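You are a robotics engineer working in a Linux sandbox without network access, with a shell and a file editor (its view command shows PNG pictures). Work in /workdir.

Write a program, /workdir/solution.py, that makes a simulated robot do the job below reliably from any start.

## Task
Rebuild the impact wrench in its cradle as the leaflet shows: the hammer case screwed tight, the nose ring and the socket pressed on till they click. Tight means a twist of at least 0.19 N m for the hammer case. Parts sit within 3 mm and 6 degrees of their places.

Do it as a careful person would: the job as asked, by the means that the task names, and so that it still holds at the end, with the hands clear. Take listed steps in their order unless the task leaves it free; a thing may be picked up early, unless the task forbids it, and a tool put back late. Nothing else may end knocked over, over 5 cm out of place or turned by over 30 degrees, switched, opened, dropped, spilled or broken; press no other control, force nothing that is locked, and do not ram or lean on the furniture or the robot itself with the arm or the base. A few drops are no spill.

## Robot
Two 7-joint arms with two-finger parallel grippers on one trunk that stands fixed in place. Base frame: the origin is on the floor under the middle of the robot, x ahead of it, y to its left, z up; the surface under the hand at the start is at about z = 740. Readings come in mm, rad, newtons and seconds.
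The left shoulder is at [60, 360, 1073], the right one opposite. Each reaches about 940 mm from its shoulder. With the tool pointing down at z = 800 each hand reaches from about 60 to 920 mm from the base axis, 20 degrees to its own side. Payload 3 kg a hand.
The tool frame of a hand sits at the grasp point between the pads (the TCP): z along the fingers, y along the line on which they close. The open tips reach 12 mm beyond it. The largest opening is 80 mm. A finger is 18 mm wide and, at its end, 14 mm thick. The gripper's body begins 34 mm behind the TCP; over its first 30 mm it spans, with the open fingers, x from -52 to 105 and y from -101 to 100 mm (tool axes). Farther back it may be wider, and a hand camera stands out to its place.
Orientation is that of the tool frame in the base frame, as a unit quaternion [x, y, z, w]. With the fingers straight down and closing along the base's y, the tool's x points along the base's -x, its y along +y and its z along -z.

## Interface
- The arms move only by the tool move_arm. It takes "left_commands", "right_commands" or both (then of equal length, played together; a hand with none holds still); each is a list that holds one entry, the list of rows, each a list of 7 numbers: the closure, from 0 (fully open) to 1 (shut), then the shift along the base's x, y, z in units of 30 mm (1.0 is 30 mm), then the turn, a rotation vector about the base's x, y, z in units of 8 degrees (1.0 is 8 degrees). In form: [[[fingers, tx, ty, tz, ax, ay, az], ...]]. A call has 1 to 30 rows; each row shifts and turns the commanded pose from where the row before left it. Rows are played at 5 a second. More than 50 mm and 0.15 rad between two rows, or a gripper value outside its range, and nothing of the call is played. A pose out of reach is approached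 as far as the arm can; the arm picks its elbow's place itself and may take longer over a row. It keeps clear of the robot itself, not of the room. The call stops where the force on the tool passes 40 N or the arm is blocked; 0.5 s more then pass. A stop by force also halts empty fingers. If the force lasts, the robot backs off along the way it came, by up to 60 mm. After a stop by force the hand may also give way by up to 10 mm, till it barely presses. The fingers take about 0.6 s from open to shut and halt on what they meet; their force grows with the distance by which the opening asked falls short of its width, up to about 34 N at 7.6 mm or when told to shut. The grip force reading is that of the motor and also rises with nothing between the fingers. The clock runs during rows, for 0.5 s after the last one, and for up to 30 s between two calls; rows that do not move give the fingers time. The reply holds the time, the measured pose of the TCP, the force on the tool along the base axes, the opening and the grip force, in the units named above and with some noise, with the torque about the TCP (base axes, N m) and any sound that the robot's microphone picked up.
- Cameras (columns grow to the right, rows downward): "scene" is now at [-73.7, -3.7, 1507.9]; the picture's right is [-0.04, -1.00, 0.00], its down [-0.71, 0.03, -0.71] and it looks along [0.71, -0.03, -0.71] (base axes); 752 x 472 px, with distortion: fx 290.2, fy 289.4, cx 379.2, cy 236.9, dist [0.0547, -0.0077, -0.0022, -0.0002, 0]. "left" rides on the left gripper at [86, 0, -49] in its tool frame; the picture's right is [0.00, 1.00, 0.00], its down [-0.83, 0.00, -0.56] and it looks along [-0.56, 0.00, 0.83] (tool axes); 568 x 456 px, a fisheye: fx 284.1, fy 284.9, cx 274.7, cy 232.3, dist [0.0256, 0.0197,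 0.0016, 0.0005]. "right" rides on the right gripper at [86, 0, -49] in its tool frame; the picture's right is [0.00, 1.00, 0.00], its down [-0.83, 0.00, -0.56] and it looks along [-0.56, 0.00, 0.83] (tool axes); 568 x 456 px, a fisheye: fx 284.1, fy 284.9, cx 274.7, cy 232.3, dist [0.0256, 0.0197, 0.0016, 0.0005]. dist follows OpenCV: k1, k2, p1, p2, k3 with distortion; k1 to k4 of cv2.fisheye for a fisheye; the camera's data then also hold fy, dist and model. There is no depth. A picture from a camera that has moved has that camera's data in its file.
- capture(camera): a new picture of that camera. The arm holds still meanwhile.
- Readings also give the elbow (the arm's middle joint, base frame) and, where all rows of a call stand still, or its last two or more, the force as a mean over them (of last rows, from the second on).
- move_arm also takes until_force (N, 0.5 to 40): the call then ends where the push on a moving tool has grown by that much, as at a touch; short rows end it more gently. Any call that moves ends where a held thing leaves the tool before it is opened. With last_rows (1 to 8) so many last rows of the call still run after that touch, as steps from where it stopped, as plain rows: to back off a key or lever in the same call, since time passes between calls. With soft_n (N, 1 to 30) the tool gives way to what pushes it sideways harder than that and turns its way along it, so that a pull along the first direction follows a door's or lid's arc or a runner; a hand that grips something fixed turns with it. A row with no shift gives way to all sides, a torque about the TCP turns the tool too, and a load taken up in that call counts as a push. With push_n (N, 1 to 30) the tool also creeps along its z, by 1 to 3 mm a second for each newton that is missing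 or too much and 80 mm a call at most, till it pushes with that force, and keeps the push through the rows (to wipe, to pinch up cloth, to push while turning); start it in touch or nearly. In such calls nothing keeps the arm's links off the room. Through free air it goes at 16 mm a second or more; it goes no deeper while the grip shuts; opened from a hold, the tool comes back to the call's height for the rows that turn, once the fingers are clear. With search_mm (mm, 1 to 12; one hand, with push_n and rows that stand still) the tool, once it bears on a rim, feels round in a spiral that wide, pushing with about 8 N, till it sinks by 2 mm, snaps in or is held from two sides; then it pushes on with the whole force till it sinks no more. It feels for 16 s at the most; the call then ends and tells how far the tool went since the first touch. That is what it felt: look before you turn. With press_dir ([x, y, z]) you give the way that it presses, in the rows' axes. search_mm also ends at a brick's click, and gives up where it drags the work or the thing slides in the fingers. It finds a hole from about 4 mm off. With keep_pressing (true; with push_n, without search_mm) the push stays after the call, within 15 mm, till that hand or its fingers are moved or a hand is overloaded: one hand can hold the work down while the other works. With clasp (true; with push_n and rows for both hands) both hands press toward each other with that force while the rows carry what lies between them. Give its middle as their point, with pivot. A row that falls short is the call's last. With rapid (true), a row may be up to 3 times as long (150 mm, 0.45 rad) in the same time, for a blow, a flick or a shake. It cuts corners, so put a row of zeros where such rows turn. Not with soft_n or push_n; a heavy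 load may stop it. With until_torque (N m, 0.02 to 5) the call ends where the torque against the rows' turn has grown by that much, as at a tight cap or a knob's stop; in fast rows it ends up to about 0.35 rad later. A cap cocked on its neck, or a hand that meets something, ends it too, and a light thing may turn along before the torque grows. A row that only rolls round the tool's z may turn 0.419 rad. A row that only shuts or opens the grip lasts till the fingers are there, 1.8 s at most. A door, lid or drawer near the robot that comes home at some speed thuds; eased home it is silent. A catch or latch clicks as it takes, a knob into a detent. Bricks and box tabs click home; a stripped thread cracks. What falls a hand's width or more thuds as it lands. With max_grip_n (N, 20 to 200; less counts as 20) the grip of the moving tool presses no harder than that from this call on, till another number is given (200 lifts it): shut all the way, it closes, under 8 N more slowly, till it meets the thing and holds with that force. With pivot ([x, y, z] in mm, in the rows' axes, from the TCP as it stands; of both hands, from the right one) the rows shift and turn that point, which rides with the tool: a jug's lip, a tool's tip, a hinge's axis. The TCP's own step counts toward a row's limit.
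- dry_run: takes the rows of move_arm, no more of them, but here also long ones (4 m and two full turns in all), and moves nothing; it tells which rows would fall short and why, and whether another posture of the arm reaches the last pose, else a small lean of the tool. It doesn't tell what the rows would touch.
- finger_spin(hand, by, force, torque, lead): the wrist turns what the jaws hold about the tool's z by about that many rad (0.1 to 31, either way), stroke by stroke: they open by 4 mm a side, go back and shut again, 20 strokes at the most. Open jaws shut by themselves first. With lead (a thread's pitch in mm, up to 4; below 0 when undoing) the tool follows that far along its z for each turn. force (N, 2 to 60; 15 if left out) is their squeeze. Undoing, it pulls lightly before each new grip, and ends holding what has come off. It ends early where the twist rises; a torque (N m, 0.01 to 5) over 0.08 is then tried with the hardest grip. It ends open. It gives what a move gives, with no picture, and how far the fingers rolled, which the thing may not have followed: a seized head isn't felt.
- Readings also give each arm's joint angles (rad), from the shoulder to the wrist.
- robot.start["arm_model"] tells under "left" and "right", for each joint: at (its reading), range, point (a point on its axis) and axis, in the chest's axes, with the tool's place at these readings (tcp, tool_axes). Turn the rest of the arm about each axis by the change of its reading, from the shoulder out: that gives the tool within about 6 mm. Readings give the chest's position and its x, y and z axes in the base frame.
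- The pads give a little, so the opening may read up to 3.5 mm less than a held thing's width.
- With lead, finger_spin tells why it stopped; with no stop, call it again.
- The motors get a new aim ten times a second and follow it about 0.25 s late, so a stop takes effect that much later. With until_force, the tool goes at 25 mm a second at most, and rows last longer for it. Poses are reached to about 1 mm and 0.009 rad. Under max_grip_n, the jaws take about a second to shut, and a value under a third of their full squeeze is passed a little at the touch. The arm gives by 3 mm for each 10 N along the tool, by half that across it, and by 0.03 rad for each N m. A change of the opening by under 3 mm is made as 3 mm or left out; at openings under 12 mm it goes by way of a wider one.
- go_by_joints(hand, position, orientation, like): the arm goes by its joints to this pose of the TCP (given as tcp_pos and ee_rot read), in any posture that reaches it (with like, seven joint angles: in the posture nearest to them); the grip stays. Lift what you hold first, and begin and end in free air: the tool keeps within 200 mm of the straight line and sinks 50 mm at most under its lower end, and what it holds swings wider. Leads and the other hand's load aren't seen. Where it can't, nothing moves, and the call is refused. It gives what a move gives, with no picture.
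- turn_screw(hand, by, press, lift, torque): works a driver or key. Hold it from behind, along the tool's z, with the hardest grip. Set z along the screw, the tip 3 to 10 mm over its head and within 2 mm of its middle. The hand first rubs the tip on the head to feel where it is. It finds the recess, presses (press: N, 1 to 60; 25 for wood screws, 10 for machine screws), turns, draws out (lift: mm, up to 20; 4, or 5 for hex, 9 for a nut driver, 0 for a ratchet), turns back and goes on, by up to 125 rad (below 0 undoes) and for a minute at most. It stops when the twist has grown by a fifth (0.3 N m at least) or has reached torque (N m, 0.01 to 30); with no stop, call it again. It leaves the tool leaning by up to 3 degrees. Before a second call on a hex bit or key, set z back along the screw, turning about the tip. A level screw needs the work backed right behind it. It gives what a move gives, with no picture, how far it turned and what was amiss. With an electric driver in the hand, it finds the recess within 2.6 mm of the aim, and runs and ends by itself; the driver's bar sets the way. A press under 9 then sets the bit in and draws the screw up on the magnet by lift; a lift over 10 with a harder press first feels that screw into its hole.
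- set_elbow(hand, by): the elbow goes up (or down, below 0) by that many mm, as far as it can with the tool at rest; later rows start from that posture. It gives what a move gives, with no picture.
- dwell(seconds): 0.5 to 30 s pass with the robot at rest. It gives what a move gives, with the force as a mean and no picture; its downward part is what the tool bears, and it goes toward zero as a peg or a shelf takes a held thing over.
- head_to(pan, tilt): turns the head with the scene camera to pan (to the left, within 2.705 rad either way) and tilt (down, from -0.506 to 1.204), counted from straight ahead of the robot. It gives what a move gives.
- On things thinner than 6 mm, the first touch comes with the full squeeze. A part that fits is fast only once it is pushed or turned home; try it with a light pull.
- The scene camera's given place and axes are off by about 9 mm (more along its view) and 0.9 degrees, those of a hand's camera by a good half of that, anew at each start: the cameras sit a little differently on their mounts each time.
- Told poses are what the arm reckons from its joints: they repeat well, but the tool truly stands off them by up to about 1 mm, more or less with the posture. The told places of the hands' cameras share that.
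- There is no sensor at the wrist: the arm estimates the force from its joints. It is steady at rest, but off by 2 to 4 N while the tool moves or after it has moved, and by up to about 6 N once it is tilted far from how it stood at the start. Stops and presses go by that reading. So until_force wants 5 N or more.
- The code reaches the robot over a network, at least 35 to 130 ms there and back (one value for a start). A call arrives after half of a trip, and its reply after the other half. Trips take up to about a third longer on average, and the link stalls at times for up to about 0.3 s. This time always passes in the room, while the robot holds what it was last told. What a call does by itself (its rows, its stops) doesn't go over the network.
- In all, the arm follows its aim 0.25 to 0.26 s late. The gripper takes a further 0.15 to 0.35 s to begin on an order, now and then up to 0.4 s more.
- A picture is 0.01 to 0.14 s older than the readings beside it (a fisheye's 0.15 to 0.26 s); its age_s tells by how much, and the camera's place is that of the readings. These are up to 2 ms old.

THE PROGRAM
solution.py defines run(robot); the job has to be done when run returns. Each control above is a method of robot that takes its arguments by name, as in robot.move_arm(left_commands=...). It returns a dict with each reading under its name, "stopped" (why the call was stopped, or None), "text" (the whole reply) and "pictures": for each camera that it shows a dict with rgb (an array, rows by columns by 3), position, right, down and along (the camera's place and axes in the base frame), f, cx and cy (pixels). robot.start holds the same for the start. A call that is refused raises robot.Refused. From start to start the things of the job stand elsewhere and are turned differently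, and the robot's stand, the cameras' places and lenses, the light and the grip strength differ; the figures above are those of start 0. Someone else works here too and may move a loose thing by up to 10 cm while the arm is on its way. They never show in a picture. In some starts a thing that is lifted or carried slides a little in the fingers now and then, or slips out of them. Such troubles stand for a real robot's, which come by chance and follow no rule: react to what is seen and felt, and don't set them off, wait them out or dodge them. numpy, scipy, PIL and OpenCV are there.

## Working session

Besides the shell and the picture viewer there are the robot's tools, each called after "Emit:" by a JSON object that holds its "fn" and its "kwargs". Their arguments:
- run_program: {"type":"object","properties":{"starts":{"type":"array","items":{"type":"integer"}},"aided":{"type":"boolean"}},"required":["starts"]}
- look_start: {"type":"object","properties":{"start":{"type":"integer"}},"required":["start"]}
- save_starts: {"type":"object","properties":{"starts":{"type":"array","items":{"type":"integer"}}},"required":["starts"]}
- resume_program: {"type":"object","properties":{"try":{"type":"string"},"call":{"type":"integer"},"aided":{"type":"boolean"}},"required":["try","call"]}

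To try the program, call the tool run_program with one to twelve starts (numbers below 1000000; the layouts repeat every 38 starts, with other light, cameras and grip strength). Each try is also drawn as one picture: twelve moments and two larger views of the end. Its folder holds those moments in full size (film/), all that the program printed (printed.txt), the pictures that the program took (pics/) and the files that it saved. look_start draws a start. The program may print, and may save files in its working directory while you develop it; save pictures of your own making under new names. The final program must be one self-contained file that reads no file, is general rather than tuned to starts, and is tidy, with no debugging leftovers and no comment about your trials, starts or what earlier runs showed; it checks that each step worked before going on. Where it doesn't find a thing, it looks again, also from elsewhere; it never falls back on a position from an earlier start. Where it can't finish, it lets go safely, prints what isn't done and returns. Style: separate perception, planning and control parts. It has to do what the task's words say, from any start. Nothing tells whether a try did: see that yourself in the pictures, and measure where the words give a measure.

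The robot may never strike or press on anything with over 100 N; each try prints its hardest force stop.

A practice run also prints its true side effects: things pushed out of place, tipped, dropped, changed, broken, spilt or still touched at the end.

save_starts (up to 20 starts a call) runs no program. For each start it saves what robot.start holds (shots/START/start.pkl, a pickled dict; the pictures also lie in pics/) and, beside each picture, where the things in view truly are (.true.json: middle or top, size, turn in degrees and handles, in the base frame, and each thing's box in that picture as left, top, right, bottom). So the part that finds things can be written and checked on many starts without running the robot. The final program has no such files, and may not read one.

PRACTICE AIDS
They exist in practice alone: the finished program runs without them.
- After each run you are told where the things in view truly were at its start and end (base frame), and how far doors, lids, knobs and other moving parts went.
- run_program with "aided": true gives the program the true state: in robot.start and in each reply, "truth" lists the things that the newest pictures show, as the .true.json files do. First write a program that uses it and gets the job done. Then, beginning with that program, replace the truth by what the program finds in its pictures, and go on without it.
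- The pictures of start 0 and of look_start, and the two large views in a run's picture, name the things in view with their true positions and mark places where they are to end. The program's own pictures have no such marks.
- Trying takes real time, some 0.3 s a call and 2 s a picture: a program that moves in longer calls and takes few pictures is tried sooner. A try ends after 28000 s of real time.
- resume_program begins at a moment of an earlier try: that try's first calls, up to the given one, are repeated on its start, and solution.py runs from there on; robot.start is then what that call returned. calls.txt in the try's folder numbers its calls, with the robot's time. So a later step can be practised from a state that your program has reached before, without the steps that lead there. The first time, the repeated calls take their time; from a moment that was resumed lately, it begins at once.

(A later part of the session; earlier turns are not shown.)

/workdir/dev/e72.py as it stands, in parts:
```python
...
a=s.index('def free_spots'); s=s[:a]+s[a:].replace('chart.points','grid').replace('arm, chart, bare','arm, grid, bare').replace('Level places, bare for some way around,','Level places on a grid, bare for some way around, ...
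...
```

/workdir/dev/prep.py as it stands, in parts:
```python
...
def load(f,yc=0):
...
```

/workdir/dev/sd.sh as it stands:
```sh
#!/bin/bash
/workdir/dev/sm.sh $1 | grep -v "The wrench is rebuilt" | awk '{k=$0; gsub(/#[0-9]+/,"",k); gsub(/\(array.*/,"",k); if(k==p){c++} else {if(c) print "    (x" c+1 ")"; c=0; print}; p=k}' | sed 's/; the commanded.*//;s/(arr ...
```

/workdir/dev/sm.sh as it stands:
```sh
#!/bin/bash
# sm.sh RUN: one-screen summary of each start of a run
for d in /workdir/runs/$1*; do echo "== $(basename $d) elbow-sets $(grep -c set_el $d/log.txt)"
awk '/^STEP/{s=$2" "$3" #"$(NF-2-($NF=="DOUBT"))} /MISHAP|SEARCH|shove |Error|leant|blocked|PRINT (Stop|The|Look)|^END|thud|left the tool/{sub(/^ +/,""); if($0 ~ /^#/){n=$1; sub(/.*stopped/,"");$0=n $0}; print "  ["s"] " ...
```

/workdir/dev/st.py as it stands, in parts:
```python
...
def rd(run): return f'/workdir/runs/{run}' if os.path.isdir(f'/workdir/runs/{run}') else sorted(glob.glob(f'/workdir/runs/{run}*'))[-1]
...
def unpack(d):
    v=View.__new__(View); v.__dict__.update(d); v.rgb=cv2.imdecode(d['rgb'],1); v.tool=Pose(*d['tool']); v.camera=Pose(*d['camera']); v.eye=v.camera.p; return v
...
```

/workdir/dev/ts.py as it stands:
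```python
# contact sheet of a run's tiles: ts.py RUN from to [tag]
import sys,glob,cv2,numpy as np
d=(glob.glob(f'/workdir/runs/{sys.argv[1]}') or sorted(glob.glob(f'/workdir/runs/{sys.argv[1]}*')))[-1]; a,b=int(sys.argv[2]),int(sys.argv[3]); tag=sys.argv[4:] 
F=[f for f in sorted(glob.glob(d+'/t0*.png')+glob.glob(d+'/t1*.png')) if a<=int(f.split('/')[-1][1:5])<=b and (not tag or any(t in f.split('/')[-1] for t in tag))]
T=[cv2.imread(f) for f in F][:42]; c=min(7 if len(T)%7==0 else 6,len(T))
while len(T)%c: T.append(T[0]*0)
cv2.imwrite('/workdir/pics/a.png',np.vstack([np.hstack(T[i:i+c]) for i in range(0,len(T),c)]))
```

```bash
cd /workdir && dev/sd.sh 059 2>&1 | cut -c1-150 | grep -v "END call" | head -70; awk '/STEP 14/{f=1} f' runs/059_start157/log.txt | grep -v "reg \|^       " | cut -c1-170 | head -40
```

```text
== 059_start149 elbow-sets 0
== 059_start150 elbow-sets 0
  [8 cam #216] #225 in row 8 (left hand): the held thing left the tool
  [8 cam #216] MISHAP the fingers do not hold the cam shaft
  [8 cam #226] SEARCH left ['cam shaft']
  [16 socket #463] SEARCH right ['socket']
== 059_start151 elbow-sets 0
  [10 spring #225] MISHAP the spring has moved
  [10 spring #235] SEARCH right ['spring']
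== 059_start152 elbow-sets 0
== 059_start153 elbow-sets 0
  [3 planet #82] #91 in row 13 (left hand): the held thing left the tool
  [3 planet #82] MISHAP the fingers do not hold the planet carrier
  [3 planet #92] SEARCH left ['planet carrier']
  [7 ring #192] #201 in row 5 (left hand): the held thing left the tool
  [7 ring #192] MISHAP the fingers do not hold the ring gear
  [7 ring #202] SEARCH left ['ring gear']
  [12 anvil #316] #329 in row 3 (right hand): the held thing left the tool
  [12 anvil #316] MISHAP the fingers do not hold the anvil
  [12 anvil #330] SEARCH right ['anvil']
== 059_start154 elbow-sets 0
  [2 bearing #82] MISHAP the fingers met something on their way to the bearing plate
  [2 bearing #95] SEARCH left ['bearing plate']
== 059_start155 elbow-sets 0
== 059_start156 elbow-sets 0
  [3 planet #85] #94 in row 5 (left hand): the held thing left the tool
  [3 planet #85] MISHAP the fingers do not hold the planet carrier
  [3 planet #95] SEARCH left ['planet carrier']
  [3 planet #123] SEARCH right ['planet carrier']
  [3 planet #152] SEARCH left ['planet carrier']
  [3 planet #177] SEARCH left []
== 059_start157 elbow-sets 0
  [0 stator #30] #40 in row 7 (left hand): the held thing left the tool
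  [0 stator #30] MISHAP the fingers do not hold the stator
  [0 stator #41] SEARCH left ['stator']
  [14 hammer #350] #362 in row 3 (right hand): the held thing left the tool
  [14 hammer #350] MISHAP the fingers do not hold the hammer case
  [14 hammer #363] SEARCH right ['hammer case']
  [14 hammer #391] SEARCH left ['hammer case']
  [14 hammer #424] SEARCH right ['hammer case']
  [14 hammer #449] SEARCH left ['hammer case']
  [14 hammer #474] shove None
  [14 hammer #474] MISHAP the hammer case cannot be taken as it lies
  [14 hammer #482] SEARCH right ['hammer case']
  [14 hammer #509] SEARCH left ['hammer case']
  [14 hammer #534] SEARCH left []
  [14 hammer #564] PRINT Stopping: the hammer case is not to be found. Not built in: hammer case, nose ring, socket.
== 059_start158 elbow-sets 0
STEP 14 hammer case call 350 t=949s cpu=149
   #351 move_a r15  [ 786.4 -169.7  888. ] F[0.5 0.7 0.8] w79.7 E-230,1209 q0.4,1.1  
   #353 move_a r26  [ 786.9 -169.7  888.1] F[ 0.6  0.9 -0.5] w79.7 E-281,1221 q0.0,1.0  
  rec hammer  [ 755.37 -205.4   778.65] t90.8@50 y49.8 s0.57
  plan None
  plan None
  plan None
  plan None
  plan None
  plan None
  plan None
  plan None
  plan None
  plan cost 9.7 grasp [ 789.66 -164.99  777.89] lean 22 yaw 48 home [ 941.1  -290.83  769.7 ] t90.0@161 y160.9 fall 0.0
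  plan cost 6.8 grasp [ 866.51 -264.81  769.7 ] lean 52 yaw 161 home [665.01   0.56 805.53] t0.0@0 y59.9 fall 0.0
  swing [ 0.29  0.84 -0.05  1.27  0.04  1.03 -2.38] > [ 0.39  1.06 -0.05  0.99 -0.33  1.24 -0.34]
   #355 move_a r2  [ 786.9 -169.8  888.1] F[ 0.5  1.  -0.4] w70.7 E-281,1221 q0.0,1.0  
   #356 go_by_ r0  [ 787.7 -156.2  866.7] F[ 0.8 -0.1  0. ] w70.7 E-262,1188 q-0.2,1.1  
   #357 go_by_ r0  [ 789.5 -146.8  849.1] F[-0.5  0.3  0. ] w70.7 E-242,1155 q-0.3,1.2  
   #358 move_a r5  [ 788.8 -146.7  824.3] F[ 0.  -0.4  0. ] w70.7 E-241,1143 q-0.3,1.2  
  reach_f hammer  [ 755.6  -205.51  778.66] t90.8@50 y49.8 s0.54
   #360 move_a r15 {'until_force': 8} [ 790.2 -165.4  777.9] F[-0.1  0.8  0.1] w70.7 E-247,1123 q-0.3,1.1  
   #361 move_a r4  [ 790.2 -165.3  777.9] F[-0.4  1.   0. ] w58.0 E-247,1124 q-0.3,1.1  
  swing [ 0.37  1.16 -0.06  0.98 -0.34  1.14 -0.33] > [ 0.04  1.13  0.09  1.05  0.09  0.62 -2.77]
   #362 move_a r3  [ 789.4 -166.   832.8] F[ 0.5  0.3 -0.5] w28.6 E-249,1160 q-0.3,1.2 stopped in row 3 (right hand): the held thing left the tool; the commanded pose is 
   #363 move_a r4  [ 789.4 -165.9  832.9] F[ 0.5 -0.2 -0.4] w38.3 E-249,1160 q-0.3,1.2  
  MISHAP the fingers do not hold the hammer case
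PRINT Trying again: the fingers do not hold the hammer case.
STEP 14 hammer case call 363 t=977s cpu=156
   #364 move_a r15  [ 576.  -134.8  921. ] F[ 2.1  0.6 -0.9] w79.9 E-296,1359 q-0.0,0.7  
   #366 move_a r18  [ 576.  -399.8  921.3] F[0.6 2.1 0.3] w79.9 E-361,1375 q0.0,0.7  
   #368 move_a r18  [ 560.4 -414.1  920.8] F[ 1.5  0.8 -1.4] w79.9 E-369,1379 q0.0,0.7  
   #370 move_a r14  [ 640.7 -244.1  920.9] F[-0.4 -0.2  0.3] w79.9 E-328,1347 q-0.0,0.8  
   #372 move_a r15  [ 760.5 -394.7  921. ] F[-0.7  1.   0.1] w79.9 E-367,1281 q0.0,1.0  
   #374 move_a r15  [ 822.1 -213.1  936.3] F[-0.2 -0.5 -0.4] w79.9 E-316,1226 q0.2,1.0  
   #376 move_a r16  [ 796.3 -399.9  944.2] F[ 1.2  1.5 -0.3] w79.9 E-334,1286 q0.3,0.7  
   #378 move_a r18  [ 838.7 -134.7  952.9] F[-0.3  0.  -0.9] w79.9 E-238,1229 q0.2,0.7  
   #380 move_a r13  [ 745.8 -215.4  920.7] F[ 1.1 -0.1 -0.1] w79.9 E-250,1273 q0.3,1.0  
   #382 move_a r13  [ 579.7 -230.9  920.1] F[ 1.   1.3 -0.8] w79.9 E-289,1366 q0.2,0.7  
   #384 move_a r16  [602.  -59.7 920.2] F[ 0.1 -0.9 -0.4] w79.9 E-232,1331 q0.2,0.8  
```

View /workdir/runs/059_start157/film.png

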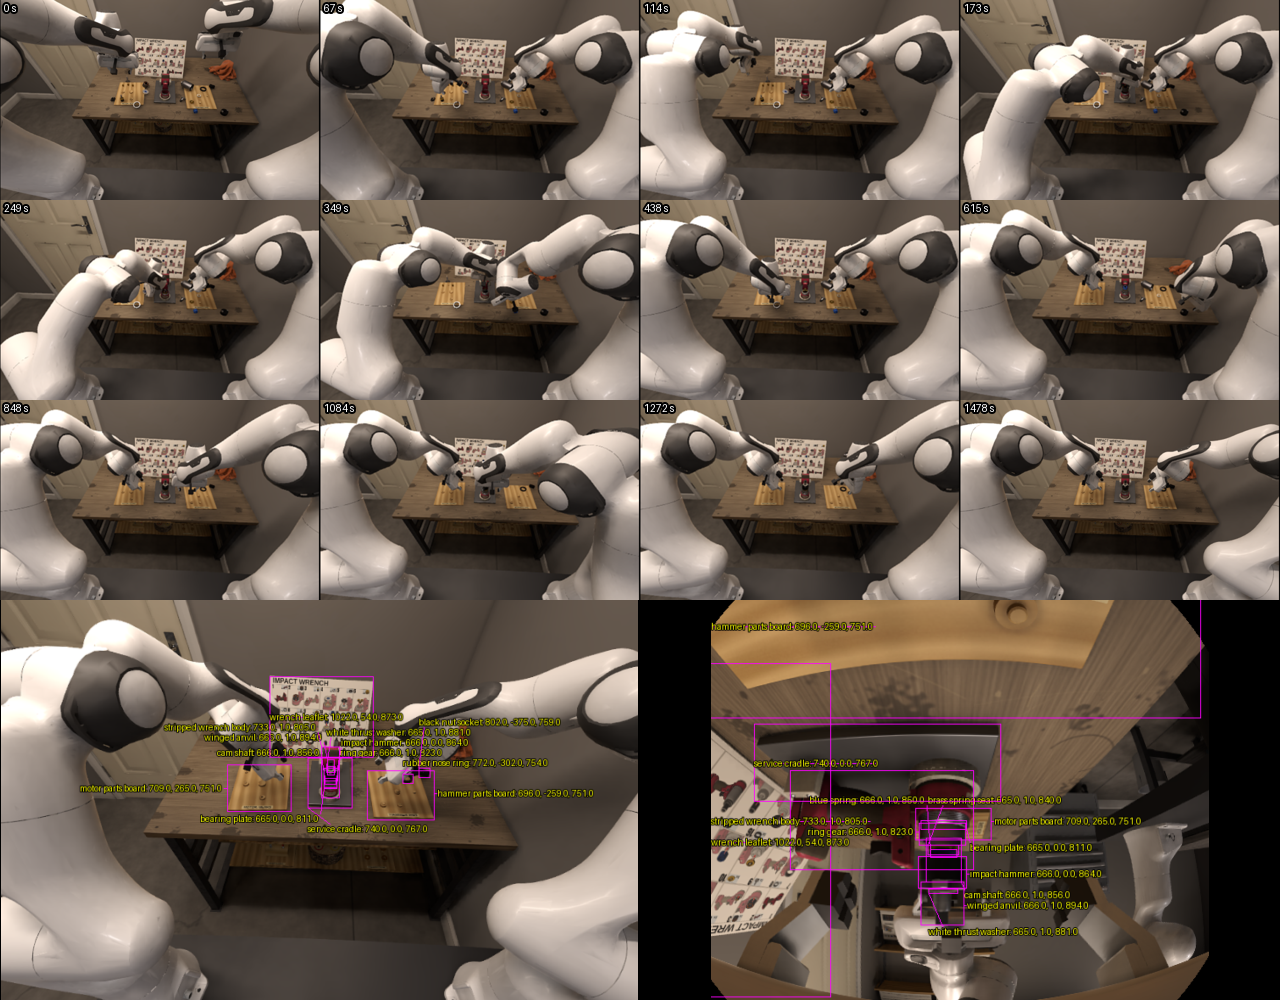

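```bash
cd /workdir/dev && awk '/STEP 14/{f=1} f' ../runs/059_start157/log.txt | grep "found\|rec \|SEARCH\|MISHAP" | cut -c1-150; cat > t82.py <<'E'
from st import *
run=sys.argv[1]
V=pickle.load(open(sorted(glob.glob(rd(run)+'/views0*.pkl'))[int(sys.argv[2])],'rb'))
V=[unpack(v) for v in list(V.values())[0]]
I=[(255*(V[i].rgb[...,::-1]/255.)**.7).astype(np.uint8) for i in map(int,sys.argv[3:])]
cv2.imwrite('/workdir/pics/a.png',np.hstack(I))
E
python3 t82.py 059_start157 1 5 6 7
```

```text
  rec hammer  [ 755.37 -205.4   778.65] t90.8@50 y49.8 s0.57
  MISHAP the fingers do not hold the hammer case
  SEARCH right ['hammer case']
  found hammer case [751. -54. 769.] t91 s0.28
  rec hammer  [748.68 -79.29 772.48] t85.6@90 y90.2 s0.12
  rec hammer  [716.34 -18.67 849.66] t83.7@178 y177.5 s0.26
  SEARCH left ['hammer case']
  found hammer case [921.  99. 811.] t41 s0.29
  rec hammer  [898.24  86.6  787.09] t65.2@0 y0.2 s0.24
  SEARCH right ['hammer case']
  SEARCH left ['hammer case']
  found hammer case [924. 101. 807.] t41 s0.32
  rec hammer  [908.2   86.99 780.75] t52.4@-3 y-1.2 s0.29
  MISHAP the hammer case cannot be taken as it lies
  rec hammer  [937.16  96.79 767.52] t30.2@-1 y-0.2 s0.26
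  SEARCH right ['hammer case']
  SEARCH left ['hammer case']
  found hammer case [923.  97. 811.] t42 s0.31
  SEARCH left []
  found hammer case [917. 102. 812.] t39 s0.32
  rec hammer  [977.85  91.44 808.37] t115.7@-175 y-174.2 s0.22
PRINT Stopping: the hammer case is not to be found. Not built in: hammer case, nose ring, socket.
```

View /workdir/pics/a.png

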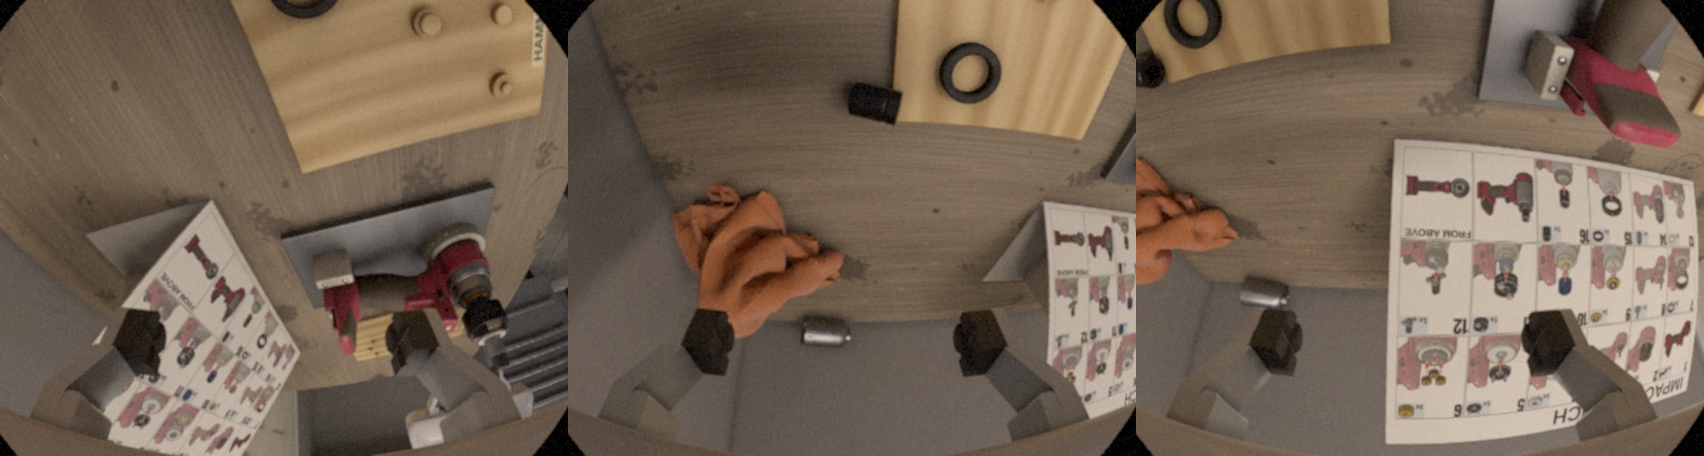

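```bash
cd /workdir/dev && awk '/STEP 3/{f=1} /STEP 4/{f=0} f' ../runs/059_start156/log.txt | grep "found\|rec \|SEARCH\|MISHAP\|STEP" | cut -c1-150; awk '/STEP 2 /{f=1} /STEP 3/{f=0} f' ../runs/059_start154/log.txt | grep -v "reg \|^       " | head -24| cut -c1-150; python3 ts.py 059_start156 118 206 rec
```

```text
STEP 3 planet carrier call 85 t=409s cpu=68
  rec planet  [709.87 149.53 745.97] t17.7@-88 y10.7 s0.50
  MISHAP the fingers do not hold the planet carrier
STEP 3 planet carrier call 95 t=430s cpu=71
  SEARCH left ['planet carrier']
  found planet carrier [705. 139. 749.] t1 s0.57
STEP 3 planet carrier call 119 t=473s cpu=78
  rec planet  [694.95 124.52 760.25] t172.1@69 y144.1 s0.17
STEP 3 planet carrier call 123 t=482s cpu=80
  rec planet  [664.47   0.67 818.89] t0.0@59 y-3.6 s0.04
  SEARCH right ['planet carrier']
STEP 3 planet carrier call 152 t=553s cpu=99
  SEARCH left ['planet carrier']
  found planet carrier [686. 116. 749.] t2 s0.62
STEP 3 planet carrier call 177 t=598s cpu=106
  SEARCH left []
STEP 3 planet carrier call 203 t=638s cpu=113
  rec planet  [685.45 115.26 741.04] t0.0@87 y-123.4 s0.55
STEP 2 bearing plate call 82 t=420s cpu=67
   #83 move_a l30  [681.4 237.2 829.6] F[ 0.4 -1.   1.9] w80.0 E358,1285 q-0.3,0.7  
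   #84 move_a l1  [681.4 237.2 829.5] F[ 0.4 -1.1  2. ] w80.0 E358,1285 q-0.3,0.7  
   #86 move_a l23  [681.1 237.4 831.7] F[ 0.5 -2.2  2.1] w80.0 E421,1265 q-0.6,0.8  
  rec bearing [681.14 236.58 750.64] t0.0@-35 y79.9 s0.48
  plan cost 6.0 grasp [681.14 236.58 766.64] lean 0 yaw 25 home [666.    -0.35 804.78] t0.0@0 y29.9 fall 7.1
   #88 move_a l26  [681.4 237.  815.8] F[ 1.  -2.3  0.8] w61.0 E342,1281 q-0.2,0.6  
  reach_f bearing [681.43 236.54 750.64] t0.0@48 y79.9 s0.54
   #90 move_a l15 {'until_force': 8} [681.9 236.4 773.8] F[1.2 0.1 0.8] w61.0 E342,1257 q-0.2,0.6 stopped in row 11 (left hand): touch 
   #91 move_a l10  [681.1 237.5 822.6] F[ 1.8 -1.9  1. ] w61.0 E345,1284 q-0.2,0.7  
  MISHAP the fingers met something on their way to the bearing plate
PRINT Trying again: the fingers met something on their way to the bearing plate.
STEP 2 bearing plate call 91 t=440s cpu=71
   #92 move_a l11  [680.3 237.1 832.5] F[ 1.  -0.6  1.4] w80.0 E326,1291 q-0.1,0.7  
   #94 move_a l23  [680.3 236.7 832.7] F[ 1.9 -2.1  0.5] w80.0 E385,1281 q-0.4,0.7  
  rec bearing [684.47 224.24 772.69] t51.1@51 y52.6 s0.13
STEP 2 bearing plate call 95 t=450s cpu=73
   #96 move_a l15  [575.9 135.3 919.9] F[0.5 0.6 1.8] w80.0 E328,1357 q-0.2,0.7  
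   #98 move_a l18  [575.4 400.7 920.1] F[ 1.5 -1.3 -1. ] w80.0 E380,1375 q-0.1,0.7  
   #100 move_a l18  [560.2 415.2 919.7] F[ 0.8 -2.8  0.6] w80.0 E384,1379 q-0.1,0.7  
   #102 move_a l14  [640.2 244.4 919.8] F[ 1.6 -0.6  0.3] w80.0 E369,1343 q-0.2,0.8  
   #104 move_a l15  [759.9 394.6 919.6] F[ 0.2 -0.6  0.8] w80.0 E417,1276 q-0.3,1.0  
   #106 move_a l14  [821.4 213.1 936.1] F[ 1.4 -1.5  1.7] w80.0 E353,1221 q-0.1,1.0  
   #108 move_a l16  [795.2 400.9 944.3] F[4.6 0.  1.4] w80.0 E382,1291 q-0.0,0.6  
```

View /workdir/pics/a.png

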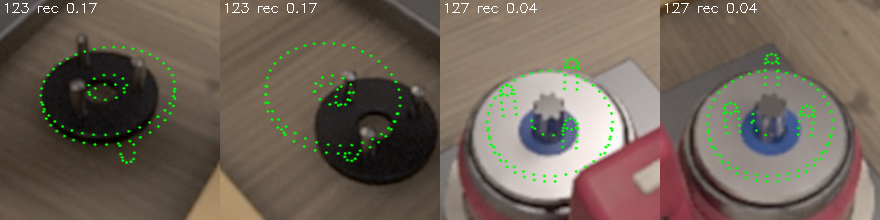

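```bash
cd /workdir && cat dev/build.py && python3 dev/build.py && wc -l solution.py && grep -nE "pickle|open\(|CFG|wrapper|truth|imwrite|\.save|DEBUG|debug" solution.py; python3 -m pyflakes solution.py 2>&1 | head
```

```text
import glob,sys
def text(extra=()):
    return '\n\n'.join(open(f).read() for f in sorted(glob.glob('/workdir/src/*.py'))+list(extra))
def load():
    import types
    m=types.ModuleType('sol'); sys.modules['sol']=m
    for f in sorted(glob.glob('/workdir/src/*.py')): exec(compile(open(f).read(),f,'exec'),m.__dict__)
    return m
if __name__=='__main__':
    open('/workdir/solution.py','w').write(text(sys.argv[1:]))
2701 solution.py
python3.13: No module named pyflakes
```

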